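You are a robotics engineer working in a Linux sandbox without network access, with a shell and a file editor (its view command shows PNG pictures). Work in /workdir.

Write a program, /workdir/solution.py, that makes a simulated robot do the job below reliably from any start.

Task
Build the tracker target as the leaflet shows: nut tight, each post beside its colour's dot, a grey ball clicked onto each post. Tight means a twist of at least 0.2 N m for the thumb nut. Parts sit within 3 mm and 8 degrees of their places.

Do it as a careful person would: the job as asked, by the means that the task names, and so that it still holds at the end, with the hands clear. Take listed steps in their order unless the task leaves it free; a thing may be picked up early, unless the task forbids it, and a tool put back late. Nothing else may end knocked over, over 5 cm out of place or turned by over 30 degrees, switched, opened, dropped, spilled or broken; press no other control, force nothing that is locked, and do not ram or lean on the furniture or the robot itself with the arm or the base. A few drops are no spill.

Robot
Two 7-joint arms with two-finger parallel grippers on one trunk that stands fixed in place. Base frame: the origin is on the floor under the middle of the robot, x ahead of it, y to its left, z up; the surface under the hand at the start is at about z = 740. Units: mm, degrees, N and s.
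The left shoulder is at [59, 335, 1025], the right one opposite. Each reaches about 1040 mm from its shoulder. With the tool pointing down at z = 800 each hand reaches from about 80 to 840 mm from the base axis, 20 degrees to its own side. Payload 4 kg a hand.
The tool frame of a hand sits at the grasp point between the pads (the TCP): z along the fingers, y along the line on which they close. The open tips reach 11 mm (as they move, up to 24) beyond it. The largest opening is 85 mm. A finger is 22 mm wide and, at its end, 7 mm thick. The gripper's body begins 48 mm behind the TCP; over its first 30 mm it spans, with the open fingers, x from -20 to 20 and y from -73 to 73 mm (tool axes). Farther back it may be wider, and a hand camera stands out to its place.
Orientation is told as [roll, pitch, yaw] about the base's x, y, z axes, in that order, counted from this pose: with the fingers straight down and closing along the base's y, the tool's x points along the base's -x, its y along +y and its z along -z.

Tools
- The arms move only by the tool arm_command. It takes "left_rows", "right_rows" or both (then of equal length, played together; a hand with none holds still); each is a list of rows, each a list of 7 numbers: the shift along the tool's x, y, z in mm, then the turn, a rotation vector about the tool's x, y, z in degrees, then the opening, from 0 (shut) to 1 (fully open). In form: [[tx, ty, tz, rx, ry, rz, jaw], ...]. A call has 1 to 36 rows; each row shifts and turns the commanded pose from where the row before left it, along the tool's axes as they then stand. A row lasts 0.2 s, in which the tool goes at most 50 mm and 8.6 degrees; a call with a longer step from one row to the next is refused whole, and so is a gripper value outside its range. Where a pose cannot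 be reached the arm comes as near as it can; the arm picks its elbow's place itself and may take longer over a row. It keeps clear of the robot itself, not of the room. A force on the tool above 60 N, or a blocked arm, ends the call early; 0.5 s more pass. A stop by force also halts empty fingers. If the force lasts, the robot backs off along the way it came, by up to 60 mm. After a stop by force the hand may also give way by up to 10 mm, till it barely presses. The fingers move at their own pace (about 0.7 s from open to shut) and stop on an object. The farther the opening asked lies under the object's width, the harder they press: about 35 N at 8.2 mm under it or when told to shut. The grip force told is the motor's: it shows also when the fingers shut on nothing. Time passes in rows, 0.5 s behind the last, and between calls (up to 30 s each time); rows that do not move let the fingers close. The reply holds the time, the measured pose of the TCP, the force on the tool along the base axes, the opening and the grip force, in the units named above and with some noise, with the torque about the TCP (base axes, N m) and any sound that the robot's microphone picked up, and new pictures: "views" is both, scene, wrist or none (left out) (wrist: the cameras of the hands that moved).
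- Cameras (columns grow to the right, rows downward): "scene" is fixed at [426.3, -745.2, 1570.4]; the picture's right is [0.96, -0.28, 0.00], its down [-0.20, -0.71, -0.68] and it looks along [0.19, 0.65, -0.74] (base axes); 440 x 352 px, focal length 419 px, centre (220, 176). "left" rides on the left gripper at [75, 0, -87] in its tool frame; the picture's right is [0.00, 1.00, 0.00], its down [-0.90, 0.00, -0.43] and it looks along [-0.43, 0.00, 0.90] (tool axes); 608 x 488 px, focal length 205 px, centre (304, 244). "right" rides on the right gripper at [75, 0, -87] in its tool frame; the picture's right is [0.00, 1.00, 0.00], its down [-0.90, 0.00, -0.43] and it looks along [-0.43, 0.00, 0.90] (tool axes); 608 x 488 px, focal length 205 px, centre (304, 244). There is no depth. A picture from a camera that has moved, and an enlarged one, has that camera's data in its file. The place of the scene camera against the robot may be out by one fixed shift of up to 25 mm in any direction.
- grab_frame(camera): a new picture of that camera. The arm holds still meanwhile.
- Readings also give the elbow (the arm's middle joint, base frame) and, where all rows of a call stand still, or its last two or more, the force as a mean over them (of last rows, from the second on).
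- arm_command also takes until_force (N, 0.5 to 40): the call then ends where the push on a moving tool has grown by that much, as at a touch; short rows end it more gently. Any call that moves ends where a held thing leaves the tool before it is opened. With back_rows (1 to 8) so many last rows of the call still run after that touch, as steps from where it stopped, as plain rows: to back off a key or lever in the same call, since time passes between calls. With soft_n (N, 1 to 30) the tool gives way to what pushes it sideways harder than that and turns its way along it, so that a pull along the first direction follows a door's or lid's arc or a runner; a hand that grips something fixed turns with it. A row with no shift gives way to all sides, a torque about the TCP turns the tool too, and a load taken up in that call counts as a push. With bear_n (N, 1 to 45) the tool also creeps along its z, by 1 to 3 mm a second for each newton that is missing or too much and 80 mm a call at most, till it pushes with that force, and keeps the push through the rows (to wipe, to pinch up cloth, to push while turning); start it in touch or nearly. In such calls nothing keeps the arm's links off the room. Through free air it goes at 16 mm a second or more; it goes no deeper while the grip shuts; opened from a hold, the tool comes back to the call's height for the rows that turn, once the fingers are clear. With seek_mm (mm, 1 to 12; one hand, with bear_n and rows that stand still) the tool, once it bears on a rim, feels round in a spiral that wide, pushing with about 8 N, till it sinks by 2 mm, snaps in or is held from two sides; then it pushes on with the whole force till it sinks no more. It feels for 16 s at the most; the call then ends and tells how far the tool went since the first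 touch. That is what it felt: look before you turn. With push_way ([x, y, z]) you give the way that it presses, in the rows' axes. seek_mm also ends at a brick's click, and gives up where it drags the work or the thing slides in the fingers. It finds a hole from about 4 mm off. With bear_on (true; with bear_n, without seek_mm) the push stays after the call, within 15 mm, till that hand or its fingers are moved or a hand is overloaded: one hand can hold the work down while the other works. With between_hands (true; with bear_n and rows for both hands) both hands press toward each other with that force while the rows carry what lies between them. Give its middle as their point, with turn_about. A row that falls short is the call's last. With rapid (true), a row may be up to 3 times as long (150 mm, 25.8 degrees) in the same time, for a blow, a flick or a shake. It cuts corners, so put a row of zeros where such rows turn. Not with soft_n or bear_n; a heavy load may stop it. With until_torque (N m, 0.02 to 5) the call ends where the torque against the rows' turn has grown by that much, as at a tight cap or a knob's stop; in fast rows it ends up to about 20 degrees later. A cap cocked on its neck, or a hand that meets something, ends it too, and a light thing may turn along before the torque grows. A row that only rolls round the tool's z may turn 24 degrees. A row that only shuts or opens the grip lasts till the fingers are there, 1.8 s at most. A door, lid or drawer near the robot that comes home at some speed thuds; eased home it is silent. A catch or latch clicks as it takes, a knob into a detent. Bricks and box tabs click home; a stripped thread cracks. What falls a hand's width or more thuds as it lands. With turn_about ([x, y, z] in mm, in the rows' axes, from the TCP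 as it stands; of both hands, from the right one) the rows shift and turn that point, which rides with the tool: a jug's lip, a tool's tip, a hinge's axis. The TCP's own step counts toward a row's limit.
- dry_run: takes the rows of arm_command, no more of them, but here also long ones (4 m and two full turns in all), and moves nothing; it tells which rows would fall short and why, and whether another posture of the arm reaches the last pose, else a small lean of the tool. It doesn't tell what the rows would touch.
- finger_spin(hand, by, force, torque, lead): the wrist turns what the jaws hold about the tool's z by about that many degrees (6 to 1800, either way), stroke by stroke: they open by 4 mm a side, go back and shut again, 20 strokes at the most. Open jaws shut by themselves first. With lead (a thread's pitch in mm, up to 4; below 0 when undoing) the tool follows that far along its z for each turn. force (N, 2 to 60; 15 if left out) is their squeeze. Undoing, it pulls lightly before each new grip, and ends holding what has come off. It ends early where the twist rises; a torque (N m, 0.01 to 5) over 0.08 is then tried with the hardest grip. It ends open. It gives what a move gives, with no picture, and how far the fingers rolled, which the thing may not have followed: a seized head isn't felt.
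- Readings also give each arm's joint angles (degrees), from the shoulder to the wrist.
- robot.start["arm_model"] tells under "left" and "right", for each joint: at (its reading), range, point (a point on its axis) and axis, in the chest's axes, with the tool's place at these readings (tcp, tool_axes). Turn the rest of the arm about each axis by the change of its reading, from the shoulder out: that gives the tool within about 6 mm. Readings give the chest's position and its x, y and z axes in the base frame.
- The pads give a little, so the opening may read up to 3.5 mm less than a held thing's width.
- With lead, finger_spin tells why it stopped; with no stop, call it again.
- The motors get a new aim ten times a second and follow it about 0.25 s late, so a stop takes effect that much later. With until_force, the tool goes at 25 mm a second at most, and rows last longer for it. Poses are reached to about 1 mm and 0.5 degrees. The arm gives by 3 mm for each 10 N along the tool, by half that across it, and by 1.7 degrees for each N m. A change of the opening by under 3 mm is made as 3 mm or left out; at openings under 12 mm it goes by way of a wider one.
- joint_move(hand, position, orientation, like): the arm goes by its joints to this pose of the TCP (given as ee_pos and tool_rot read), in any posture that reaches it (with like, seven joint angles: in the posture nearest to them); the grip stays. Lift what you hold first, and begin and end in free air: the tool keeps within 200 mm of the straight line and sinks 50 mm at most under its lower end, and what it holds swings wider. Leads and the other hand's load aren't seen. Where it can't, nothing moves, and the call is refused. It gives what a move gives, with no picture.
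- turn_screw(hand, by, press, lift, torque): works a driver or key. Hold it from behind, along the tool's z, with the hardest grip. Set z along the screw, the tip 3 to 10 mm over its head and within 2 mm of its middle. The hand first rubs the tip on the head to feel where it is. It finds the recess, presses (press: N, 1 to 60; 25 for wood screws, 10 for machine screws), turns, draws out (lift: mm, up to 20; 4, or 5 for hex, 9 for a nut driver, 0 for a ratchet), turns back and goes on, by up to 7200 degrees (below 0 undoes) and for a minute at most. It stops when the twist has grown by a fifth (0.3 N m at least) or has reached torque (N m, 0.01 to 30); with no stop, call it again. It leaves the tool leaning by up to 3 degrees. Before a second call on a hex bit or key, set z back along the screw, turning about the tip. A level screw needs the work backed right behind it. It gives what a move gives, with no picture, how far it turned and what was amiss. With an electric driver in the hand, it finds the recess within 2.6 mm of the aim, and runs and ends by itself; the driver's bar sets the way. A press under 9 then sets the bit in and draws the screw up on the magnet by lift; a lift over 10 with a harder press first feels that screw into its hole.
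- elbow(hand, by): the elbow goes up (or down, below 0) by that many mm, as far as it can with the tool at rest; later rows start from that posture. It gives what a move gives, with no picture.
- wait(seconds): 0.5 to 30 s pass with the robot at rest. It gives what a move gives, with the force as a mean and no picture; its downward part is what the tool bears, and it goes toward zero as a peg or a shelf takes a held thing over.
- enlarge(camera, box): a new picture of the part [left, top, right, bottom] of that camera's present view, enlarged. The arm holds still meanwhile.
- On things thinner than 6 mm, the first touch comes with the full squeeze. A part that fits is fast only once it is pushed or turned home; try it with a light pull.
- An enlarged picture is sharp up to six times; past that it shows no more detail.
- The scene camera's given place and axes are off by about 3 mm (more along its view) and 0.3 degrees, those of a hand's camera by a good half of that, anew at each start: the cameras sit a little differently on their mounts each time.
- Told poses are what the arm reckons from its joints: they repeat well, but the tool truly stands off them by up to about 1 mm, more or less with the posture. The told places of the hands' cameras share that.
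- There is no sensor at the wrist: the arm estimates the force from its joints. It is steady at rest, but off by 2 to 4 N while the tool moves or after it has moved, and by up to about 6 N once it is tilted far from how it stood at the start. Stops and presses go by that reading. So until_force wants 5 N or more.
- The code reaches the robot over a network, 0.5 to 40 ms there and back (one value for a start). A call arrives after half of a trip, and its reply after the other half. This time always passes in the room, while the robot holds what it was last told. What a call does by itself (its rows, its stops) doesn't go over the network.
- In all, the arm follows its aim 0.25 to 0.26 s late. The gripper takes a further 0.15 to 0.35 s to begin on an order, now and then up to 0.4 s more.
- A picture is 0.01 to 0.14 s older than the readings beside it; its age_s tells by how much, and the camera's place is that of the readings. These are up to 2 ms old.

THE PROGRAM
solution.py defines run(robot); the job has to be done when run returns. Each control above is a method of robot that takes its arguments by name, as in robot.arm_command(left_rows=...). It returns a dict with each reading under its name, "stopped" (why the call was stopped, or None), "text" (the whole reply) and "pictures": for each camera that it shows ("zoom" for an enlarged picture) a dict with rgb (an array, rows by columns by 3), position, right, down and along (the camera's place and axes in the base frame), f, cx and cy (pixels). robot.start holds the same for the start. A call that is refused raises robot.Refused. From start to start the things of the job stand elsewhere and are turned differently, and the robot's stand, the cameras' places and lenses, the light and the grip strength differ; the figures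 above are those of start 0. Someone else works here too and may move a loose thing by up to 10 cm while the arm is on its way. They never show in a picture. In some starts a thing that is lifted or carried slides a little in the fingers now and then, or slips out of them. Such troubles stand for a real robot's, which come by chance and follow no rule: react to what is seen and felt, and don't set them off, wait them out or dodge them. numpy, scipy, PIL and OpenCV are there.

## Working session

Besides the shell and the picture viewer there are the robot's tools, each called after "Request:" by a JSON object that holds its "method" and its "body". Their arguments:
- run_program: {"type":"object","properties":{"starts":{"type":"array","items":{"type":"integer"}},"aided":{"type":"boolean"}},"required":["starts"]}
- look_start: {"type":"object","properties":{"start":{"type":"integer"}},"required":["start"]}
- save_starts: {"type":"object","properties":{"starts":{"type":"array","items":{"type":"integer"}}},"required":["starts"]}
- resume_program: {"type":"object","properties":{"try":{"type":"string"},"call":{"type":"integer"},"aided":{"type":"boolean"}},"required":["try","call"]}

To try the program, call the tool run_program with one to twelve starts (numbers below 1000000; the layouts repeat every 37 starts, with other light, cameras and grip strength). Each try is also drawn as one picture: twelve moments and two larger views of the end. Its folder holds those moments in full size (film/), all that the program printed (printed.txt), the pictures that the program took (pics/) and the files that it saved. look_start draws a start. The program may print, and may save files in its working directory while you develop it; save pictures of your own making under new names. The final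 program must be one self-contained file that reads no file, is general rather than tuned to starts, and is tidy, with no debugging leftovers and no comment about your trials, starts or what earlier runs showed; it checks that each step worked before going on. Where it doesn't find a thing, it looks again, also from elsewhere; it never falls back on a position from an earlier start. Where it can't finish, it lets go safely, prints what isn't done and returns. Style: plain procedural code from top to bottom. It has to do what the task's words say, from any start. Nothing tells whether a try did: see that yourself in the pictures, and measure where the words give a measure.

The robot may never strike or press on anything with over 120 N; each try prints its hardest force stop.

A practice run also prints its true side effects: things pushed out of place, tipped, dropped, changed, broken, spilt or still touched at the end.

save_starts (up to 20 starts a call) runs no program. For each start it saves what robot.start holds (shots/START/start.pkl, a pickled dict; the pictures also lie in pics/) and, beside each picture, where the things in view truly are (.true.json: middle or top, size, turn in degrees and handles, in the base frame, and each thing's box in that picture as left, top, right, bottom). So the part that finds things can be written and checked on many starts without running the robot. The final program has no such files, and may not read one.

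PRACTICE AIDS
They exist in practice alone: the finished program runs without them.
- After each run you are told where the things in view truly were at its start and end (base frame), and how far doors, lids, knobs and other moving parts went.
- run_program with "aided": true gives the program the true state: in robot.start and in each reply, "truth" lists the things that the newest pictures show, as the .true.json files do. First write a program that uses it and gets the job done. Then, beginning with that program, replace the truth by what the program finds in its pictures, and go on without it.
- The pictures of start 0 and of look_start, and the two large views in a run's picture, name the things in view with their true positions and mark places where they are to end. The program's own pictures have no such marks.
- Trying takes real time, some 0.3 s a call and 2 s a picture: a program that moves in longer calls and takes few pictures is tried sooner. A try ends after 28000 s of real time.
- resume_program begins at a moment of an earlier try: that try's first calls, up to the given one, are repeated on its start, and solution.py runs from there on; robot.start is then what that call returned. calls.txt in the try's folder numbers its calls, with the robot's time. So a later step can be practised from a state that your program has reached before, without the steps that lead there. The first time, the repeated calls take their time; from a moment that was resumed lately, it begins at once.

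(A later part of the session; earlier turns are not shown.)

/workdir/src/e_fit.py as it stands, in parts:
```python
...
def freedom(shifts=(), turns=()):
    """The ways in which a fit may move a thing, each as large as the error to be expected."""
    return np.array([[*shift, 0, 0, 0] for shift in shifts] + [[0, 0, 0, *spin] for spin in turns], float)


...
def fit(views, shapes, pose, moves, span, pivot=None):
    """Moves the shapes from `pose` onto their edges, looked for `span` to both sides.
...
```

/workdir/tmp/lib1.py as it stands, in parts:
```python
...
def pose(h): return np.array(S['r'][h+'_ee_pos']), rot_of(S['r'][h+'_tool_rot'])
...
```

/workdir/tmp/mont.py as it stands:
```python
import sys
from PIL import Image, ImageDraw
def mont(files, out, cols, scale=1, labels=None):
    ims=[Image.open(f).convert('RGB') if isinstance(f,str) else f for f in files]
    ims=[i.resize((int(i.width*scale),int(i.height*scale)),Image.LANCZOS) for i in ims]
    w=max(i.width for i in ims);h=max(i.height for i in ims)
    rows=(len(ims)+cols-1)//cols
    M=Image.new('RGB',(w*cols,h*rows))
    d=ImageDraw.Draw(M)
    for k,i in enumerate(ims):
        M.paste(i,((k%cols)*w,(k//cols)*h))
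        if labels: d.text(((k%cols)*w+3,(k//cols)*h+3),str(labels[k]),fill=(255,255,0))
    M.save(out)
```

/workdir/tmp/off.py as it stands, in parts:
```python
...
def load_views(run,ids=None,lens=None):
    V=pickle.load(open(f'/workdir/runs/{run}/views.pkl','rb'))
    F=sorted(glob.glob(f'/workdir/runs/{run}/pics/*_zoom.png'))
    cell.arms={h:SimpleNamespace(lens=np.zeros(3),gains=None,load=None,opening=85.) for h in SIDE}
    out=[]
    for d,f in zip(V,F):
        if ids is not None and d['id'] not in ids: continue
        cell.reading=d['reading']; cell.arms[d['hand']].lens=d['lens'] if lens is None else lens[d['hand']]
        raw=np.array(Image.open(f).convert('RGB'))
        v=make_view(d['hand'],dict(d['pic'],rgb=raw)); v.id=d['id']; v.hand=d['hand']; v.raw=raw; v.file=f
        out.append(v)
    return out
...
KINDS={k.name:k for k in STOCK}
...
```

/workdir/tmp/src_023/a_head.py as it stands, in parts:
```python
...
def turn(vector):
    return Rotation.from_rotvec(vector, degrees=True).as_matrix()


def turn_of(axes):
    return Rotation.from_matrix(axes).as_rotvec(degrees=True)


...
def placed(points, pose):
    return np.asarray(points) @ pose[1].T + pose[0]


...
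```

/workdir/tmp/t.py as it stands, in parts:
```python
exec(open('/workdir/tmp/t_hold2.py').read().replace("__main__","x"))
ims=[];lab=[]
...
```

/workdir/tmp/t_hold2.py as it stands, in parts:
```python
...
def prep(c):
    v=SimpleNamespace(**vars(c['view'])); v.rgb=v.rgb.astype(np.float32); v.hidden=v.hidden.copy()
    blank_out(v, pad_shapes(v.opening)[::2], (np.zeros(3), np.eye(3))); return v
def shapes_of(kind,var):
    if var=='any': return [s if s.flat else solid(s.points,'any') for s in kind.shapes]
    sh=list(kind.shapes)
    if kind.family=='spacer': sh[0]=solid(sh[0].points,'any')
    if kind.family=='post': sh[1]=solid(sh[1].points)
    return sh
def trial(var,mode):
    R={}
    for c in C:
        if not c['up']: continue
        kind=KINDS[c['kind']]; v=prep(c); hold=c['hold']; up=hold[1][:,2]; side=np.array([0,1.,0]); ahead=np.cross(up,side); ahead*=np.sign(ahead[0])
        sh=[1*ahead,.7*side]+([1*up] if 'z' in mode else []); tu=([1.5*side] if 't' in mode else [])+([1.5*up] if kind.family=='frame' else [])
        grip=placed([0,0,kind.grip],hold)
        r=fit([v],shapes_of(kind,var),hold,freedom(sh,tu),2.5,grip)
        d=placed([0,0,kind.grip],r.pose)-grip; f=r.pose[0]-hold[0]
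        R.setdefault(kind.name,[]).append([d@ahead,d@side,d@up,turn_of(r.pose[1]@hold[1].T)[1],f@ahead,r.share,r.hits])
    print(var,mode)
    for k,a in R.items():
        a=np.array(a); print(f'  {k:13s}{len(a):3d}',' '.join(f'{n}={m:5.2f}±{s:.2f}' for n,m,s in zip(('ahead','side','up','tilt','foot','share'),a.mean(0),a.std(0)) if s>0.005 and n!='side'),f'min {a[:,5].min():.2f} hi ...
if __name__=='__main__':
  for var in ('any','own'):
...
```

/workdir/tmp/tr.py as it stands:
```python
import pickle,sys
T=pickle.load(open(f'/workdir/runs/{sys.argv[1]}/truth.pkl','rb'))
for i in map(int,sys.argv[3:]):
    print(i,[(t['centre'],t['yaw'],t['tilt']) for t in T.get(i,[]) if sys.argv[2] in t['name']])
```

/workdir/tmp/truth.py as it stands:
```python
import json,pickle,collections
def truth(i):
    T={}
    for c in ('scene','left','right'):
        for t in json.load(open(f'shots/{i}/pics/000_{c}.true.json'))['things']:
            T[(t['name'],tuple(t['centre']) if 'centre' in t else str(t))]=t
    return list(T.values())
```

View /workdir/tmp/a.png

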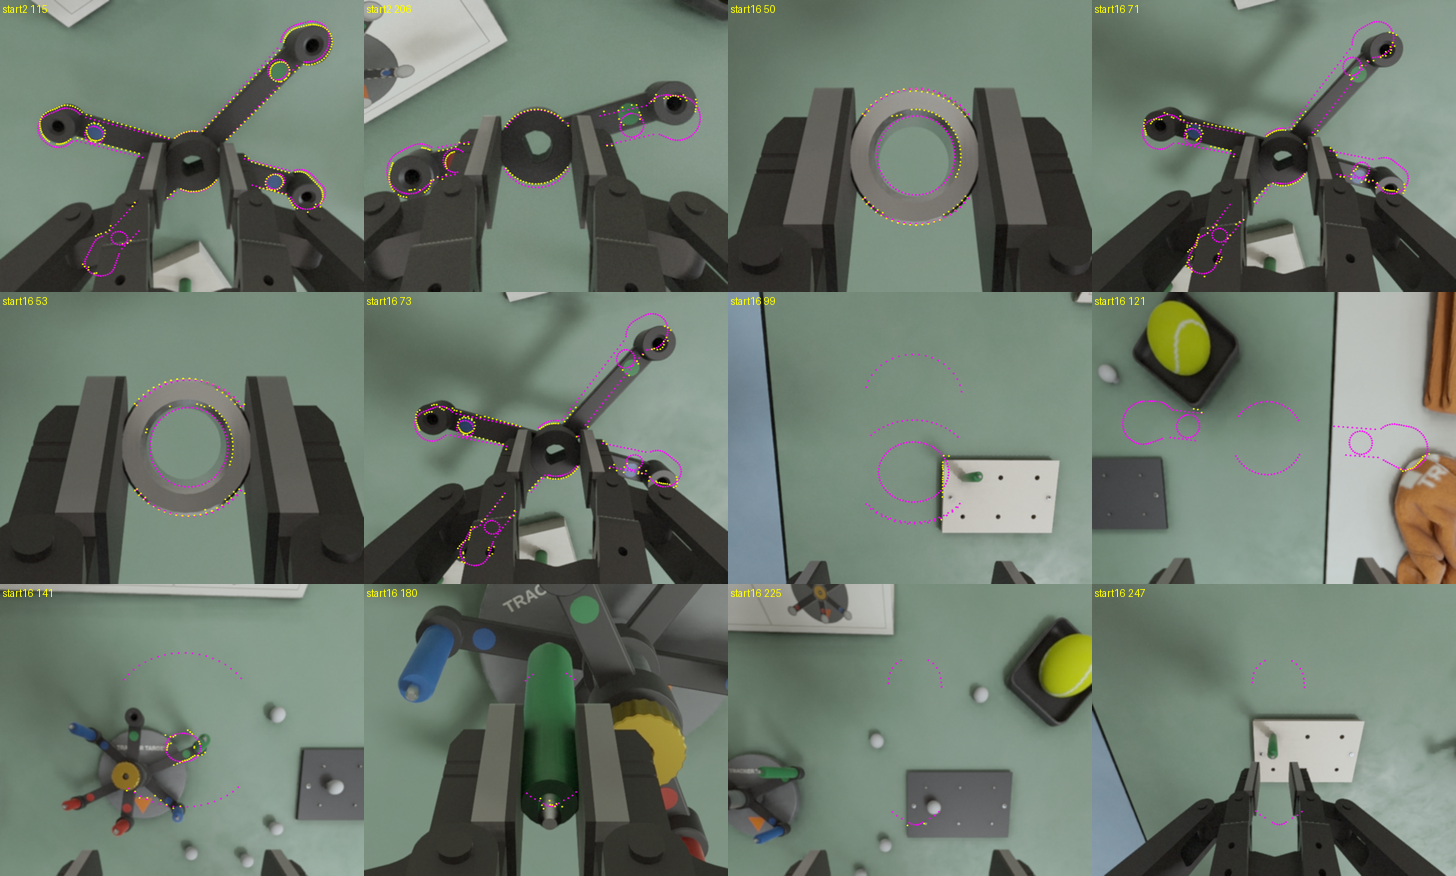

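```bash
cd /workdir; sed -i "s|F=sorted(glob.glob(f'/workdir/runs/{run}/pics/\*_zoom.png'))|F=sorted(glob.glob(f'/workdir/runs/{run}/pics/*_zoom.png'),key=lambda f:int(os.path.basename(f).split('_')[0]))|" tmp/off.py; python tmp/t_hold.py; cat > tmp/t_hold3.py <<'EOF'
exec(open('/workdir/tmp/t_hold2.py').read().replace("__main__","x"))
def moved(pose,pivot,shift,spin): return pivot+shift+turn(spin)@(pose[0]-pivot), turn(spin)@pose[1]
def est(v,kind,hold,down):
    sh=shapes_of(kind,'own' if kind.family=='post' else 'any'); grip=placed([0,0,kind.grip],hold)
    moves=freedom([[.7,0,0],[0,.7,0],[0,0,.7],1.5*down],[[0,1.5,0],1.5*hold[1][:,2]*(kind.family=='frame')])
    near=fit([v],sh,hold,moves,3,grip); best=near
    for s in (0,4,8):
        for t in (0,-8,8):
            if s or t:
                r=fit([v],sh,moved(hold,grip,s*down,[0,t,0]),moves,3,grip+s*down)
                if r.hits>best.hits: best=r
    return best if best.hits>1.2*near.hits+2 else near
seen={}
D=[]
for c in C:
    if c['n']==1 and c['up']:
        seen[c['kind']]=seen.get(c['kind'],0)+1
        if seen[c['kind']]<=9: D.append(c)
for dz,dt in ((0,0),(2,0),(4,0),(7,0),(0,6),(3,-10)):
    R={}
    for c in D:
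        kind=KINDS[c['kind']]; v=prep(c); hold=c['hold']; up=hold[1][:,2]; ahead=np.cross(up,[0,1.,0]); ahead*=np.sign(ahead[0])
        grip=placed([0,0,kind.grip],hold)
        r=est(v,kind,moved(hold,grip,dz*up,[0,dt,0]),-up); f=r.pose[0]-hold[0]
        R.setdefault(kind.name,[]).append([f@ahead,f@up,turn_of(r.pose[1]@hold[1].T)[1],r.share])
    print(dz,dt)
    for k,a in R.items():
        a=np.array(a); print(f'  {k:13s}{len(a):3d}',' '.join(f'{n}={m:5.2f}(max {s:.1f})' for n,m,s in zip(('foot','up','tilt'),np.median(a,0),abs(a).max(0))),f'share min {a[:,3].min():.2f}')
EOF
python tmp/t_hold3.py
```

```text
227
0 0
  short spacer   7 foot= 0.08(max 0.4) up= 0.42(max 1.9) tilt= 0.21(max 0.2) share min 0.50
  star           7 foot= 0.10(max 3.6) up=-0.90(max 2.8) tilt=-0.23(max 8.3) share min 0.32
  long spacer    6 foot=-0.25(max 1.0) up=-0.38(max 0.9) tilt=-0.80(max 2.2) share min 0.52
  bar            6 foot= 0.77(max 2.1) up=-0.58(max 0.9) tilt= 0.23(max 0.9) share min 0.86
  thumb nut      6 foot=-0.02(max 0.5) up=-0.49(max 0.7) tilt=-0.53(max 1.0) share min 0.72
  red post       9 foot=-0.40(max 0.8) up=-0.29(max 0.9) tilt=-0.27(max 0.5) share min 0.76
  blue post      9 foot=-0.20(max 0.3) up=-0.07(max 0.8) tilt=-0.20(max 0.6) share min 0.80
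  green post     9 foot=-0.09(max 0.8) up= 0.29(max 0.8) tilt=-0.07(max 0.6) share min 0.62
  ball           9 foot= 0.46(max 1.0) up= 0.69(max 1.4) tilt= 0.33(max 0.6) share min 0.88
2 0
  short spacer   7 foot= 0.09(max 0.4) up= 0.54(max 0.8) tilt= 0.14(max 0.3) share min 0.51
  star           7 foot=-0.24(max 3.8) up=-0.80(max 2.6) tilt=-0.48(max 9.8) share min 0.32
  long spacer    6 foot=-0.83(max 1.2) up=-0.71(max 2.3) tilt=-0.52(max 1.3) share min 0.53
  bar            6 foot= 0.78(max 2.1) up=-0.51(max 0.8) tilt= 0.31(max 1.0) share min 0.86
  thumb nut      6 foot= 0.12(max 0.4) up=-0.36(max 0.5) tilt=-0.45(max 0.9) share min 0.72
  red post       9 foot=-0.20(max 0.5) up= 0.34(max 0.7) tilt=-0.52(max 0.9) share min 0.76
  blue post      9 foot=-0.07(max 0.3) up= 0.63(max 1.5) tilt=-0.39(max 0.8) share min 0.80
  green post     9 foot= 0.13(max 1.0) up= 1.24(max 2.0) tilt=-0.21(max 0.7) share min 0.61
  ball           9 foot= 0.51(max 1.1) up= 0.82(max 1.6) tilt= 0.23(max 0.5) share min 0.86
4 0
  short spacer   7 foot= 0.11(max 0.5) up= 0.68(max 1.0) tilt= 0.21(max 0.3) share min 0.50
  star           7 foot= 0.11(max 3.6) up=-0.78(max 2.8) tilt=-0.31(max 8.3) share min 0.33
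  long spacer    6 foot=-0.78(max 1.2) up=-0.61(max 2.2) tilt=-0.54(max 1.2) share min 0.53
  bar            6 foot= 0.78(max 2.1) up=-0.48(max 0.8) tilt= 0.47(max 1.0) share min 0.84
  thumb nut      6 foot= 0.23(max 0.4) up=-0.22(max 0.7) tilt=-0.37(max 0.8) share min 0.73
  red post       9 foot= 0.02(max 0.5) up= 0.89(max 1.1) tilt=-0.77(max 1.2) share min 0.76
  blue post      9 foot= 0.10(max 0.4) up= 1.15(max 3.2) tilt=-0.58(max 1.1) share min 0.79
  green post     9 foot= 0.35(max 0.8) up= 2.03(max 3.7) tilt=-0.34(max 0.8) share min 0.60
  ball           9 foot= 0.56(max 1.2) up= 0.93(max 1.7) tilt= 0.20(max 0.3) share min 0.85
7 0
  short spacer   7 foot= 0.13(max 0.5) up= 0.89(max 1.3) tilt= 0.30(max 0.5) share min 0.51
  star           7 foot=-0.28(max 1.0) up= 0.40(max 7.9) tilt=-0.76(max 3.3) share min 0.21
  long spacer    6 foot=-0.19(max 0.8) up= 0.04(max 0.8) tilt=-1.05(max 2.2) share min 0.53
  bar            6 foot= 0.79(max 2.1) up=-0.37(max 0.8) tilt= 0.45(max 1.0) share min 0.87
  thumb nut      6 foot= 0.19(max 1.1) up=-0.17(max 0.6) tilt=-0.42(max 2.9) share min 0.72
  red post       9 foot= 0.10(max 0.8) up= 1.73(max 2.2) tilt=-0.86(max 1.8) share min 0.78
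  blue post      9 foot=-0.09(max 0.4) up=-0.22(max 5.6) tilt=-0.09(max 1.5) share min 0.79
  green post     9 foot= 0.06(max 1.1) up= 1.36(max 6.3) tilt=-0.39(max 0.9) share min 0.62
  ball           9 foot= 0.67(max 1.0) up= 1.18(max 1.9) tilt= 0.11(max 0.7) share min 0.86
0 6
  short spacer   7 foot= 1.60(max 2.1) up= 0.89(max 1.5) tilt= 5.01(max 6.3) share min 0.52
  star           7 foot= 0.12(max 1.3) up=-1.11(max 4.9) tilt= 0.06(max 3.7) share min 0.28
  long spacer    6 foot=-0.83(max 1.3) up=-0.79(max 2.6) tilt=-0.48(max 1.4) share min 0.52
  bar            6 foot= 0.90(max 2.2) up=-0.40(max 0.8) tilt= 1.30(max 1.9) share min 0.87
  thumb nut      6 foot= 0.54(max 1.2) up=-0.09(max 1.0) tilt= 1.37(max 3.7) share min 0.71
  red post       9 foot=-0.49(max 0.8) up=-1.15(max 1.8) tilt= 0.94(max 1.4) share min 0.72
  blue post      9 foot=-0.14(max 0.4) up=-0.84(max 1.5) tilt= 0.45(max 0.7) share min 0.79
  green post     9 foot=-0.07(max 7.2) up=-0.22(max 1.0) tilt= 0.08(max 5.8) share min 0.60
  ball           9 foot= 0.28(max 1.9) up= 0.03(max 1.7) tilt= 2.04(max 6.0) share min 0.83
3 -10
  short spacer   7 foot=-2.34(max 3.0) up= 1.59(max 2.3) tilt=-6.92(max 9.7) share min 0.48
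  star           7 foot=-0.60(max 6.7) up=-0.83(max 4.4) tilt=-2.93(max 18.7) share min 0.29
  long spacer    6 foot=-0.39(max 9.6) up= 0.39(max 2.6) tilt=-2.31(max 17.9) share min 0.52
  bar            6 foot= 0.61(max 2.0) up=-0.58(max 1.2) tilt=-0.52(max 1.6) share min 0.86
  thumb nut      6 foot=-0.75(max 1.3) up=-0.80(max 1.3) tilt=-3.11(max 3.7) share min 0.70
  red post       9 foot=-0.42(max 0.8) up=-0.05(max 3.0) tilt=-0.48(max 3.0) share min 0.78
  blue post      9 foot=-0.19(max 0.6) up=-0.01(max 3.9) tilt=-0.26(max 0.9) share min 0.82
  green post     9 foot= 0.25(max 1.0) up= 1.18(max 3.5) tilt=-0.30(max 0.8) share min 0.62
  ball           9 foot= 0.39(max 2.1) up= 0.91(max 1.9) tilt= 0.14(max 10.1) share min 0.87
```

```bash
cd /workdir; grep -E "^ +(16[5-9]|17[0-9]|18[0-2]) " runs/024_start5/log.txt | cut -c1-190; python tmp/tr.py 024_start5 bar 170 174 175 176 177 178 179 180; grep -E "finge|^grip|^twist|^target" runs/024_start5/log.txt runs/024_start8/log.txt| cut -c1-150
```

```text
  165 arm_c l 394.9 [495.9, -130.2, 802.8] -89.4 4.9 F [2.4, -0.5, 0.3] w 41.6 0.1 [42, 54, -4, 65, 0, 56, 43]  
  166 arm_c l 397.4 [495.8, -130.2, 772.7] -89.4 4.9 F [0.4, 1.0, 0.9] w 41.6 0.1 [42, 57, -4, 66, 0, 52, 43] {'until_force': 8} 
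  167 arm_c l 400.0 [495.9, -130.3, 773.0] -89.4 4.9 F [0.0, 1.2, 3.9] w 30.7 22.8 [42, 57, -4, 66, 0, 52, 43]  
  168 arm_c l 401.5 [495.8, -129.9, 786.7] -89.4 4.9 F [-0.9, -0.1, -1.0] w 30.7 23.7 [42, 55, -4, 66, 0, 54, 43]  
  169 arm_c l 403.7 [495.8, -130.2, 827.6] -89.4 4.7 F [0.5, 0.4, 0.0] w 30.7 23.7 [42, 53, -5, 63, 0, 59, 43]  
  171 arm_c l 410.4 [605.9, -44.5, 897.5] -1.2 4.5 F [-0.8, 0.0, -1.4] w 30.7 23.5 [42, 53, 18, 50, -12, 73, -27]  
  174 arm_c l 412.6 [623.6, -43.6, 896.6] -0.7 4.4 F [-1.1, -0.1, 1.4] w 30.7 24.0 [40, 56, 18, 45, -13, 76, -27]  
  175 arm_c l 414.3 [623.7, -43.6, 886.0] -0.7 4.5 F [0.2, -0.5, -0.1] w 30.7 23.5 [40, 56, 18, 46, -13, 75, -27]  
  176 arm_c l 415.7 [624.5, -44.8, 885.0] -1.2 4.5 F [-1.1, -0.3, 1.0] w 30.7 23.6 [40, 56, 18, 45, -13, 75, -27]  
  177 arm_c l 419.3 [627.3, -44.7, 841.8] -1.3 5.2 F [-0.7, 0.0, 11.1] w 30.7 23.7 [41, 58, 17, 50, -13, 68, -26] {'until_force': 14} 
  178 arm_c l 422.2 [627.2, -44.6, 841.9] -1.2 5.2 F [-0.3, -0.9, 0.8] w 41.9 0.0 [41, 58, 17, 50, -13, 68, -26]  
  179 arm_c l 423.6 [624.6, -44.8, 851.9] -1.3 4.8 F [-1.0, 0.0, -0.5] w 41.9 0.1 [41, 58, 17, 49, -13, 70, -26]  
  180 arm_c l 425.5 [624.9, -45.1, 887.3] -1.3 4.7 F [-0.5, -2.1, -0.7] w 41.9 0.0 [40, 56, 17, 46, -12, 75, -27]  
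  182 arm_c l 431.9 [541.0, 329.0, 939.8] -0.8 2.5 F [-0.8, -0.3, -2.1] w 41.9 0.2 [12, 27, 18, 92, -9, 59, 9]  
170 [([496.0, -134.0, 802.0], -178.0, 0)]
174 [([627.0, -43.0, 872.0], -89.0, 0)]
175 [([627.0, -43.0, 861.0], -89.0, 0)]
176 [([628.0, -45.0, 860.0], -90.0, 0)]
177 [([628.0, -45.0, 830.0], -90.0, 0)]
178 [([628.0, -45.0, 830.0], -90.0, 0)]
179 [([628.0, -45.0, 830.0], -90.0, 0)]
180 [([628.0, -45.0, 830.0], -90.0, 0)]
runs/024_start5/log.txt:TROUBLE the star is no longer between the fingers
runs/024_start5/log.txt:  203 finge r 536.7 [624.3, -45.7, 869.7] -150.2 -1.5 F [-1.9, -1.0, 0.4] w 37.6 0.1 [40, 53, 31, 59, -25, 71, -162] {'by': 15
runs/024_start5/log.txt:  204 finge r 597.1 [624.3, -45.3, 868.0] -150.9 -1.9 F [-0.7, -1.3, 0.7] w 37.6 0.1 [41, 53, 33, 60, -27, 70, -162] {'by': 15
runs/024_start5/log.txt:  205 finge r 660.6 [624.8, -45.4, 867.3] 8.6 1.8 F [0.6, 0.0, 0.8] w 37.6 0.0 [26, 51, -1, 59, 2, 67, -19] {'by': 1500, 'forc
runs/024_start5/log.txt:grip 23.2
runs/024_start5/log.txt:twist None
runs/024_start5/log.txt:grip 24.1
runs/024_start5/log.txt:twist stopped in row 5 (right hand): the torque grew by the amount asked; the commanded pose is now the measured one
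runs/024_start5/log.txt:grip 23.4
runs/024_start5/log.txt:twist stopped in row 4 (right hand): the torque grew by the amount asked; the commanded pose is now the measured one
runs/024_start5/log.txt:target [-0.2, -0.65, 0.0] [0.0, 0.0, -0.38]
runs/024_start5/log.txt:TROUBLE the blue post is no longer between the fingers
runs/024_start5/log.txt:target [-0.3, -0.05, 0.0] [0.0, 0.0, -0.04]
runs/024_start8/log.txt:  189 finge r 496.3 [624.2, -45.3, 868.2] -140.1 -0.7 F [1.3, 1.1, -1.6] w 37.4 0.1 [38, 53, 27, 58, -22, 71, -154] {'by': 150
runs/024_start8/log.txt:  190 finge r 556.0 [624.5, -44.7, 866.1] -150.7 -0.6 F [0.5, -0.1, -0.7] w 37.4 0.1 [40, 54, 32, 58, -26, 72, -162] {'by': 15
runs/024_start8/log.txt:  191 finge r 619.6 [624.7, -45.1, 863.9] 16.1 1.2 F [-0.6, 1.7, -0.4] w 37.4 0.1 [25, 52, -3, 58, 3, 68, -13] {'by': 1500, 'f
runs/024_start8/log.txt:grip 27.6
runs/024_start8/log.txt:twist None
runs/024_start8/log.txt:grip 24.8
runs/024_start8/log.txt:twist stopped in row 4 (right hand): the torque grew by the amount asked; the commanded pose is now the measured one
runs/024_start8/log.txt:grip 26.6
runs/024_start8/log.txt:twist stopped in row 4 (right hand): the torque grew by the amount asked; the commanded pose is now the measured one
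runs/024_start8/log.txt:target [-0.06, -1.2, 0.0] [0.0, 0.0, -0.35]
runs/024_start8/log.txt:TROUBLE the red post has slid too far in the fingers
runs/024_start8/log.txt:target [-1.96, -1.47, 0.0] [0.0, 0.0, -2.46]
```

```bash
cd /workdir; ls; wc -l src/*.py; cat src/a_head.py src/b_parts.py src/c_arm.py
```

```text
__pycache__
pics
runs
shots
solution.py
src
start0
tmp
   99 src/a_head.py
   97 src/b_parts.py
  114 src/c_arm.py
  104 src/d_cam.py
   93 src/e_fit.py
  213 src/f_find.py
  214 src/g_plan.py
  173 src/h_look.py
  234 src/i_work.py
 1341 total
"""Builds the tracker target: spacers, star and bar onto the stem, nut tight, six posts, six balls.

Lengths are in mm, angles in degrees, forces in N. A pose is a pair (place, axes) in the base frame.
"""
from functools import cache
from types import SimpleNamespace

import cv2
import numpy as np
from scipy.ndimage import gaussian_filter1d
from scipy.spatial.transform import Rotation

TABLE = 740.0
UP = np.array([0.0, 0.0, 1.0])
SIDE = {"left": 1, "right": -1}
FULL_OPENING = 85.0
READ_ZERO = np.diag([-1.0, 1.0, -1.0])      # the tool's axes where its orientation reads [0, 0, 0]

cell = SimpleNamespace()                    # the robot, its last readings and what is known of the table


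class Trouble(Exception):
    """A step did not go as it should; the text says what was noticed."""


# ---------------------------------------------------------------- geometry

def turn(vector):
    return Rotation.from_rotvec(vector, degrees=True).as_matrix()


def turn_of(axes):
    return Rotation.from_matrix(axes).as_rotvec(degrees=True)


def bearing(vector):
    return np.degrees(np.arctan2(vector[1], vector[0]))


def along(angle):
    return np.array([np.cos(np.radians(angle)), np.sin(np.radians(angle)), 0.0])


def wrap(angle):
    return (angle + 180) % 360 - 180


def length(vector):
    return float(np.linalg.norm(vector))


def placed(points, pose):
    return np.asarray(points) @ pose[1].T + pose[0]


def compose(outer, inner):
    return placed(inner[0], outer), outer[1] @ inner[1]


def inverse(pose):
    return -pose[1].T @ pose[0], pose[1].T


def raised(pose, by):
    return pose[0] + by * UP, pose[1]


def tool_axes(heading, tilt):
    """The hand with its camera toward `heading` and its fingers tilted that way from straight down."""
    return turn(heading * UP) @ turn([0, -tilt, 0]) @ np.diag([1.0, -1.0, -1.0])


def heading_and_tilt(axes):
    heading = bearing(axes[:, 1]) + 90
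    return heading, np.degrees(np.arctan2(axes[:, 2] @ along(heading), -axes[2, 2]))


def ring(radius, z, at=(0, 0)):
    angles = np.linspace(0, 2 * np.pi, 40, endpoint=False)
    return np.c_[at[0] + radius * np.cos(angles), at[1] + radius * np.sin(angles), np.full(40, z)]


def lathe(*profile, at=(0, 0)):
    return np.vstack([ring(radius, z, at) for radius, z in profile])


def sphere(radius, z):
    return lathe(*[(radius * np.sin(a), z + radius * np.cos(a)) for a in np.linspace(0.08, np.pi - 0.08, 20)])


def block(xs, ys, zs, spacing=1e9):
    """The corners of a box, or with `spacing` a grid of points all over its faces."""
    ticks = [np.linspace(a, b, max(2, int(np.ceil(abs(b - a) / spacing)) + 1)) for a, b in (xs, ys, zs)]
    grid = np.stack(np.meshgrid(*ticks, indexing="ij"), -1)
    outer = np.ones(grid.shape[:3], bool)
    outer[1:-1, 1:-1, 1:-1] = False
    return grid[outer]


# ---------------------------------------------------------------- shapes of things

DOT_HEIGHT, SOCKET_HEIGHT = 7.0, 14.0


def solid(points, colour=None):
    """A convex piece; with a colour, its outline is looked for in pictures."""
    return SimpleNamespace(points=points, colour=colour, flat=False)


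def mark(points, colour):
    """A patch on an upper face."""
    return SimpleNamespace(points=points, colour=colour, flat=True)


def part_kind(name, family, colour, shapes, middle, grip, bite, lean=90, **more):
    """A kind of part, with its foot at the origin and its axis along z.

    `middle` and `grip` are the heights of its body's middle and of the point to hold, `bite` is how far the pads
    reach below that point, and `lean` is the tilt of its axis when it lies on its side.
    """
    height = max(shape.points[:, 2].max() for shape in shapes)
    return SimpleNamespace(name=name, family=family, colour=colour, shapes=shapes, middle=middle, grip=grip, bite=bite,
                           lean=lean, height=round(height), width=round(2 * shapes[0].points[:, 0].max()), **more)


def spacer_kind(name, height):
    shapes = [solid(lathe((11, 0), (11, height))), mark(ring(10.9, height - 0.3), "light"),
              mark(ring(6.4, height - 0.4), "dark")]
    return part_kind(name, "spacer", "light", shapes, height / 2, height - 5, 11)


def post_kind(colour, body):
    top = 10 + body
    shapes = [solid(lathe((5.9, 10), (5.9, top - 2), (4.9, top)), colour), solid(lathe((2, 0), (2.9, 1), (2.9, 10)), "any"),
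              solid(lathe((1.5, top), (1.5, top + 5.5), (1, top + 6)), "any")]
    return part_kind(colour + " post", "post", colour, shapes, 10 + body / 2, top - 8, 13)


def frame_kind(name, sockets):
    """Sockets are (colour of the dot, bearing, radius); the flat of the hub's hole faces -x."""
    shapes, dots, seats = [solid(lathe((14.3, 0), (14.9, 1), (14.9, 15), (14.3, 16)), "dark")], [], []
    for colour, angle, radius in sockets:
        seats.append((colour, radius * along(angle) + SOCKET_HEIGHT * UP))
        dots.append((colour, (radius - 17) * along(angle) + DOT_HEIGHT * UP))
        shapes += [solid(lathe((8.5, 0), (8.9, 1), (8.9, SOCKET_HEIGHT - 0.5), (8.5, SOCKET_HEIGHT), at=seats[-1][1]), "dark"),
                   solid(block((0, radius), (-5.8, 5.8), (0, DOT_HEIGHT)) @ turn(angle * UP).T, "dark"),
                   mark(ring(5, DOT_HEIGHT, dots[-1][1]), colour)]
    return part_kind(name, "frame", "dark", shapes, 8, 15, 6.7, dots=dict(dots), seats=seats)


SHORT_SPACER, LONG_SPACER = spacer_kind("short spacer", 20), spacer_kind("long spacer", 30)
POSTS = {colour: post_kind(colour, body) for colour, body in (("red", 25), ("blue", 45), ("green", 65))}
STAR = frame_kind("star", [("red", 115, 86), ("blue", -130, 66), ("blue", 50, 72), ("green", -65, 82)])
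BAR = frame_kind("bar", [("red", 172.5, 52), ("green", -5, 58)])
NUT = part_kind("thumb nut", "nut", "brass", [solid(lathe((13, 5), (13, 15)), "brass"), solid(lathe((8, 0), (8, 5))),
                                              mark(ring(3, 15), "dark")], 10, 11, 7.5)
BALL = part_kind("ball", "ball", "grey", [solid(sphere(9.5, 14.5), "grey"), solid(lathe((5.5, 0), (5.5, 7)), "grey")],
                 14.5, 14.5, 7, lean=74)
STOCK = [SHORT_SPACER, STAR, LONG_SPACER, BAR, NUT] + 2 * list(POSTS.values()) + 6 * [BALL]

BASE_TOP, STEM_TOP = 16.0, 109.0
ARROW = np.array([[-52.7, 0, BASE_TOP], [-31, 13.6, BASE_TOP], [-31, -13.6, BASE_TOP]])
BASE = [solid(lathe((60, 0), (60, BASE_TOP - 1)), "any"), mark(ARROW, "orange"),
        solid(lathe((6, BASE_TOP), (6, 92.5), (3, 97))), solid(lathe((3, 97), (3, STEM_TOP)))]
PLATE = np.array([100.0, 160.0])            # the size of the post rack and of the ball tray
RACK_TOP, RACK_HOLES, TRAY_TOP = 14.0, 4.0, 8.0


def finger_tip(opening):
    """How far the tips reach beyond the TCP."""
    return 24.3 - 0.96 * (57.15 - np.sqrt(57.15 ** 2 - (opening / 2 - 5) ** 2))


def gripper_boxes(opening):
    """The hand as boxes in its tool frame: first what rides on the fingers, then its body."""
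    half, tip = opening / 2, finger_tip(opening)
    finger = [((-11, 11), (half, half + 7), (tip - 37, tip)), ((-11, 11), (half, half + 13), (tip - 40, tip - 6)),
              ((-19.5, 19.5), (half + 2, half + 14), (tip - 52, tip - 42)),
              ((-14, 14), (half + 7, half + 30), (tip - 60, tip - 40)), ((-14, 14), (20, max(half + 30, 66)), (-85, -48))]
    body = [((-20, 20), (-45, 45), (-100, -48)), ((-38, 38), (-38, 38), (-160, -98)),
            ((-56, -31), (-20, 20), (-120, -83)), ((36, 98), (-22, 22), (-170, -83)), ((-55, 55), (-55, 55), (-330, -160))]
    return finger + [(xs, (-ys[1], -ys[0]), zs) for xs, ys, zs in finger] + body


def pad_shapes(opening):
    """Both pads with their rounded tips, and the backing that hides their outer edges."""
    half, tip = opening / 2, finger_tip(opening)
    arc = ring(5, 0)[:, :2]
    face = np.vstack([arc + [-6, tip - 5], arc + [6, tip - 5], [[-11, tip - 37.3], [11, tip - 37.3]]])
    shapes = []
    for side in (1, -1):
        shapes.append(solid(np.vstack([np.insert(face, 1, side * y, 1) for y in (half, half + 7)]), "dark"))
        shapes.append(solid(block((-11, 11), (side * (half + 1), side * (half + 30)), (tip - 60, tip - 8))))
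    return shapes


# ---------------------------------------------------------------- arms

GIVE = 1.5          # mm by which the arm may give for each N


def order(name, **arguments):
    try:
        reply = getattr(cell.robot, name)(**arguments)
    except cell.robot.Refused as refusal:
        raise Trouble(f"{name} was refused ({refusal})") from None
    if "left_ee_pos" in reply:
        cell.reading = reply
    return reply


def tool_pose(hand):
    axes = Rotation.from_euler("xyz", cell.reading[hand + "_tool_rot"], degrees=True).as_matrix() @ READ_ZERO
    return np.array(cell.reading[hand + "_ee_pos"], float), axes


def measure_arm(hand):
    model = cell.reading["arm_model"][hand]
    joints = np.array(model["point"])
    return SimpleNamespace(
        shoulder=joints[1] @ np.array(cell.reading["chest axes"]) + cell.reading["chest position"],
        upper=length(joints[3] - joints[1]), fore=length(joints[5] - joints[3]), hand=length(model["tcp"] - joints[5]),
        aim=tool_pose(hand), opening=FULL_OPENING, lens=np.zeros(3), gains=None, load=None, hold=None,
        origin=None)


def arm_bearing(hand, pose):
    arm = cell.arms[hand]
    return bearing(pose[0] - arm.hand * pose[1][:, 2] - arm.shoulder)


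def strain(hand, pose):
    """How awkward a pose is for the arm: 0 if easy, infinite if out of reach."""
    arm = cell.arms[hand]
    wrist = pose[0] - arm.hand * pose[1][:, 2]
    span = length(wrist - arm.shoulder)
    spare = arm.upper + arm.fore - span
    heading, tilt = heading_and_tilt(pose[1])
    swing = abs(wrap(heading - arm_bearing(hand, pose)))
    if spare < 5 or span < 285 or wrist[0] < 190 or swing > 135 or SIDE[hand] * pose[0][1] < -260:
        return np.inf
    out = (wrist - arm.shoulder) / span
    down = (out[2] * out - UP) / length(out[2] * out - UP)
    fold = np.arccos((arm.fore ** 2 + span ** 2 - arm.upper ** 2) / (2 * arm.fore * span))
    bend = np.degrees(np.arccos((np.cos(fold) * out + np.sin(fold) * down) @ pose[1][:, 2]))
    if bend > 105:
        return np.inf
    sideways = abs(np.sin(np.radians(tilt))) * min(swing, 90) / 30
    return (max(0, 1 - spare / 40) + max(0, 350 - span) / 60 + max(0, 15 - bend) / 30 + (swing / 130) ** 2
            + sideways ** 2)


def play(hand, poses, step=25.0, rest=3, **options):
    """Leads the tool straight through the poses in rows of at most `step`, rests, and gives the last reply."""
    arm = cell.arms[hand]
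    place, axes = arm.aim
    rows = []
    for next_place, next_axes in poses:
        spin = turn_of(axes.T @ next_axes)
        count = int(max(1, np.ceil(length(next_place - place) / step), np.ceil(length(spin) / 8)))
        for _ in range(count):
            rows.append([*(axes.T @ (next_place - place) / count), *(spin / count)])
            axes = axes @ turn(spin / count)
        place = next_place
    rows = np.insert(np.array(rows + rest * [[0.0] * 6]), 6, arm.opening / FULL_OPENING, 1)
    arm.aim = place, axes
    for batch in np.array_split(rows, int(np.ceil(len(rows) / 36))):
        reply = order("arm_command", **{hand + "_rows": batch.tolist()}, **options)
        if reply["stopped"]:
            arm.aim = tool_pose(hand)
            break
    return reply


def settle(hand, pose):
    """Nudges the tool till it reads plumb over or at the pose; a single move leaves it about 1 mm off."""
    for _ in range(4):
        if length((tool_pose(hand)[0] - pose[0])[:2]) < 0.5:
            break
        cell.arms[hand].aim = tool_pose(hand)
        play(hand, [pose], rest=2)


def feel_down(hand, by, force, step=2.0):
    """Lowers the tool by so much and by what the arm gives, till it feels the force."""
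    return play(hand, [raised(cell.arms[hand].aim, -by - GIVE * force)], step, rest=0, until_force=force)


def is_at(hand, pose):
    place, axes = tool_pose(hand)
    return length(place - pose[0]) < 4 and length(turn_of(axes.T @ pose[1])) < 2


def swing_to(hand, pose):
    """Goes to a pose in free air by the joints, and so untangles the arm."""
    direction = arm_bearing(hand, pose)
    roll = wrap(heading_and_tilt(pose[1])[0] - direction)
    like = [-SIDE[hand] * direction, 35, 0, 85, 0, 55, -SIDE[hand] * roll]
    orientation = Rotation.from_matrix(pose[1] @ READ_ZERO).as_euler("xyz", degrees=True)
    order("joint_move", hand=hand, position=pose[0].tolist(), orientation=orientation.tolist(),
          like=[float(angle) for angle in like])
    cell.arms[hand].aim = pose if is_at(hand, pose) else tool_pose(hand)


def set_opening(hand, opening):
    cell.arms[hand].opening = float(np.clip(opening, 0, FULL_OPENING))
    play(hand, [], rest=7)
    return cell.reading[hand + "_width"]
```

```bash
cd /workdir; cat src/d_cam.py src/e_fit.py
```

```text
# ---------------------------------------------------------------- cameras

LENS = np.array([75.0, 0.0, -87.5])         # the hand camera's nominal place and axes in the tool frame
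LENS_AXES = np.array([[0.0, 1.0, 0.0], [-0.9026, 0.0, -0.4305], [-0.4305, 0.0, 0.9026]]).T
TABLE_TINT = np.array([0.77, 1.0, 0.82])


def project(view, points):
    seen = (np.asarray(points) - view.eye) @ view.axes
    return seen[..., :2] / np.maximum(seen[..., 2:], 1.0) * view.focal + view.centre


def on_level(view, pixel, z):
    ray = view.axes @ [*((pixel - view.centre) / view.focal), 1.0]
    return view.eye + ray * (z - view.eye[2]) / min(ray[2], -1e-3)


def scale_at(view, point):
    """Pixels to a millimetre."""
    return view.focal / max((point - view.eye) @ view.axes[:, 2], 1.0)


def shade(rgb, colour):
    """A measure that is about 1 on things of that colour and about 0 around them; "any" gives three of them."""
    r, g, b = np.moveaxis(rgb + 0.04, -1, 0)
    total = r + g + b
    greenness, warmth = (g - (r + b) / 2) / total, (r - b) / total
    return {
        "red": lambda: (r - 1.5 * g + 0.5 * b) / total / 0.55,
        "blue": lambda: (b - np.maximum(r, g)) / total / 0.22,
        "green": lambda: (greenness - 0.05) / 0.24 - 3 * np.maximum(warmth, 0),
        "brass": lambda: (np.minimum(r, g) - b) / total / 0.28,
        "orange": lambda: warmth / 0.55,
        "grey": lambda: np.clip([1 - greenness / 0.075, 1.5 - abs(warmth) / 0.12, total - 1.1], 0, 1).prod(0),
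        "light": lambda: np.minimum(r, b) - 0.65,
        "dark": lambda: -np.log(g),
        "table": lambda: (greenness > 0.028) & (greenness < 0.14) & (abs(warmth) < 0.12) & (total > 1),
        "any": lambda: np.stack([np.log(total), 10 * greenness, 3 * warmth], -1),
    }[colour]()


def make_view(hand, picture):
    """A picture with its colours evened out by the table's, and the camera's calibrated place."""
    arm = cell.arms[hand]
    rgb = cv2.GaussianBlur(np.asarray(picture["rgb"], np.float32), (0, 0), 0.8)
    pixels = rgb[::4, ::4].reshape(-1, 3) + 1
    greenness = pixels[:, 1] / np.sqrt(pixels[:, 0] * pixels[:, 2])
    table = pixels[(greenness > 1.15) & (greenness < 1.6) & (pixels[:, 1] > 35)]
    if len(table) > 0.1 * len(pixels) or arm.gains is None:
        arm.gains = TABLE_TINT / np.median(table if len(table) else pixels, axis=0)
    tool, opening = tool_pose(hand), cell.reading[hand + "_width"]
    view = SimpleNamespace(
        rgb=rgb * arm.gains.astype(np.float32), eye=np.asarray(picture["position"]) + tool[1] @ arm.lens,
        axes=np.column_stack([picture["right"], picture["down"], picture["along"]]), focal=picture["f"],
        centre=np.array([picture["cx"], picture["cy"]]) - 0.5, hand=hand, tool=tool, opening=opening,
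        hidden=np.zeros(rgb.shape[:2], np.uint8))
    for box in gripper_boxes(opening)[:-3]:
        paint(view.hidden, view, placed(block(*box), tool), 1.5)
    if arm.load:
        blank_out(view, arm.load.kind.shapes, compose(tool, arm.hold))
    return view


def paint(mask, view, points, margin):
    """Marks in the mask what a convex piece covers, with a margin."""
    hull = np.rint(cv2.convexHull(np.clip(project(view, points), -9000, 9000).astype(np.float32))).astype(np.int32)
    cv2.fillConvexPoly(mask, hull, 1)
    cv2.polylines(mask, [hull], True, 1, int(np.clip(2 * margin * scale_at(view, np.mean(points, axis=0)), 1, 40)))


def blank_out(view, shapes, pose):
    for shape in shapes:
        paint(view.hidden, view, placed(shape.points, pose), 1.2)


def is_shown(view, pixels, border=4):
    last = np.array(view.hidden.shape[::-1]) - 1
    column, row = np.moveaxis(np.clip(pixels, 0, last).astype(int), -1, 0)
    return ((pixels >= border) & (pixels <= last - border)).all(-1) & (view.hidden[row, column] == 0)


def in_tool(view):
    """The same view told in the tool's frame, with the hand and its load no longer blanked out."""
    eye, axes = compose(inverse(view.tool), (view.eye, view.axes))
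    return SimpleNamespace(**{**vars(view), "eye": eye, "axes": axes, "hidden": np.zeros_like(view.hidden)})


def snap(hand, box):
    return make_view(hand, order("enlarge", camera=hand, box=[int(edge) for edge in box])["pictures"]["zoom"])


def snap_around(hand, points, margin):
    """An enlarged picture that holds the points with a margin around them."""
    whole = cell.robot.start["pictures"][hand]
    size = np.array(whole["rgb"].shape[1::-1])
    place, axes = tool_pose(hand)
    view = SimpleNamespace(eye=place + axes @ LENS, axes=axes @ LENS_AXES, focal=whole["f"], centre=size / 2)
    pixels = project(view, points)
    need = np.ptp(pixels, axis=0) + 2 * margin * scale_at(view, np.mean(points, axis=0))
    half = size * np.clip(max(need / size), 1 / 6, 1) / 2
    middle = np.clip((pixels.min(0) + pixels.max(0)) / 2, half, size - half)
    return snap(hand, [*(middle - half), *(middle + half)])


# ---------------------------------------------------------------- fitting shapes to pictures

def freedom(shifts=(), turns=()):
    """The ways in which a fit may move a thing, each as large as the error to be expected."""
    return np.array([[*shift, 0, 0, 0] for shift in shifts] + [[0, 0, 0, *spin] for spin in turns], float)


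def on_floor(spread, spin=0):
    return freedom(spread * np.eye(3)[:2], [spin * UP] if spin else [])


def outline(view, points):
    """The corners of a convex piece's outline, in space and in the picture, and its sides' outward normals."""
    pixels = project(view, points).astype(np.float32)
    corners = cv2.convexHull(pixels, returnPoints=False)[:, 0]
    sides = np.roll(pixels[corners], -1, 0) - pixels[corners]
    lengths = np.hypot(*sides.T) + 1e-6
    return points[corners], pixels[corners], sides[:, ::-1] * [1, -1] / lengths[:, None], lengths


def find_edges(view, shapes, pose, span):
    """Points on the shapes' outlines, their normals, how far along these an edge lies, and how clear it is."""
    scale = scale_at(view, pose[0])
    outlines = [outline(view, placed(shape.points, pose)) for shape in shapes]
    offsets = np.arange(-int(span * scale) - 4, int(span * scale) + 5)
    found = [(np.zeros((0, 3)), np.zeros((0, 2)), np.zeros(0), np.zeros(0))]
    for shape, (corners, _, normals, lengths) in zip(shapes, outlines):
        too_small = shape.colour == "any" and lengths.sum() < 60
        if not shape.colour or too_small or (shape.flat and (view.eye - corners[0]) @ pose[1][:, 2] < 0):
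            continue
        count, ends = int(np.clip(lengths.sum() / 4, 10, 70)), np.cumsum(lengths)
        steps = (np.arange(count) + 0.5) * ends[-1] / count
        side = np.searchsorted(ends, steps)
        share = ((ends[side] - steps) / lengths[side])[:, None]
        points = share * corners[side] + (1 - share) * np.roll(corners, -1, 0)[side]
        pixels, normals = project(view, points), normals[side]
        keep = is_shown(view, pixels)
        for other, (_, polygon, outward, _) in zip(shapes, outlines):
            if other is not shape and not other.flat and not shape.flat:
                keep &= (pixels @ outward.T - (polygon * outward).sum(1)).max(1) > 1.5
        if keep.any():
            across = (pixels[keep, None] + offsets[:, None] * normals[keep, None]).astype(np.float32)
            profiles = shade(cv2.remap(view.rgb, across, None, cv2.INTER_LINEAR, None, cv2.BORDER_REPLICATE), shape.colour)
            found.append((points[keep], normals[keep], *steepest_fall(profiles, offsets, max(1.0, scale / 6))))
    return [np.concatenate(column) for column in zip(*found)]


def steepest_fall(profiles, offsets, blur):
    fall = -gaussian_filter1d(profiles, blur, axis=1, order=1, mode="nearest") * blur
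    if fall.ndim == 3:
        fall = np.linalg.norm(fall, axis=2)
    best = (fall * np.exp(-(offsets / offsets[-1]) ** 2))[:, 1:-1].argmax(1) + 1
    before, peak, after = (fall[np.arange(len(fall)), best + step] for step in (-1, 0, 1))
    between = np.clip((before - after) / np.minimum(2 * (before - 2 * peak + after), -1e-6), -1, 1)
    return offsets[best] + between, np.clip((peak - 0.03) / 0.08, 0, 1)


def fit(views, shapes, pose, moves, span, pivot=None):
    """Moves the shapes from `pose` onto their edges, looked for `span` to both sides.

    Gives the pose, the share of the visible outline that lies on an edge, and the number of points that do.
    """
    start, amounts = pose, np.zeros(len(moves))
    pivot = pose[0] if pivot is None else pivot
    for reach in (span, span / 2, span / 4, span / 6):
        found = []
        for view in views:
            points, normals, gaps, clear = find_edges(view, shapes, pose, reach)
            flow = moves[:, None, :3] + np.cross(np.radians(moves[:, None, 3:]), points - pivot)
            slopes = 100 * ((project(view, points + flow / 100) - project(view, points)) * normals).sum(2).T
            found.append((slopes, gaps, clear, np.full(len(gaps), scale_at(view, pose[0]))))
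        slopes, gaps, clear, scale = (np.concatenate(column) for column in zip(*found))
        step = np.zeros(len(moves))
        for width in (reach, reach / 2, reach / 3, reach / 3):
            miss = (gaps - slopes @ step) / np.maximum(width * scale, 1.5)
            weighted = slopes.T * clear / (1 + miss ** 2) ** 2 / 3
            step = np.linalg.solve(weighted @ slopes + np.eye(len(moves)), weighted @ gaps - amounts)
        amounts += step
        shift, spin = np.split(amounts @ moves, 2)
        pose = pivot + shift + turn(spin) @ (start[0] - pivot), turn(spin) @ start[1]
    hits = clear @ np.exp(-((gaps - slopes @ step) / np.maximum(0.5 * scale, 2.6)) ** 4)
    return SimpleNamespace(pose=pose, share=hits / (len(gaps) + 3), hits=hits)


def calibrate(hand, views):
    """Finds how the camera sits on its mount from where it sees the open pads."""
    views = [in_tool(view) for view in views]
    result = fit(views, pad_shapes(views[0].opening), (np.zeros(3), np.eye(3)), freedom(4 * np.eye(3)), 6)
    if result.share > 0.3:
        cell.arms[hand].lens = cell.arms[hand].lens - result.pose[0]
    return result
```

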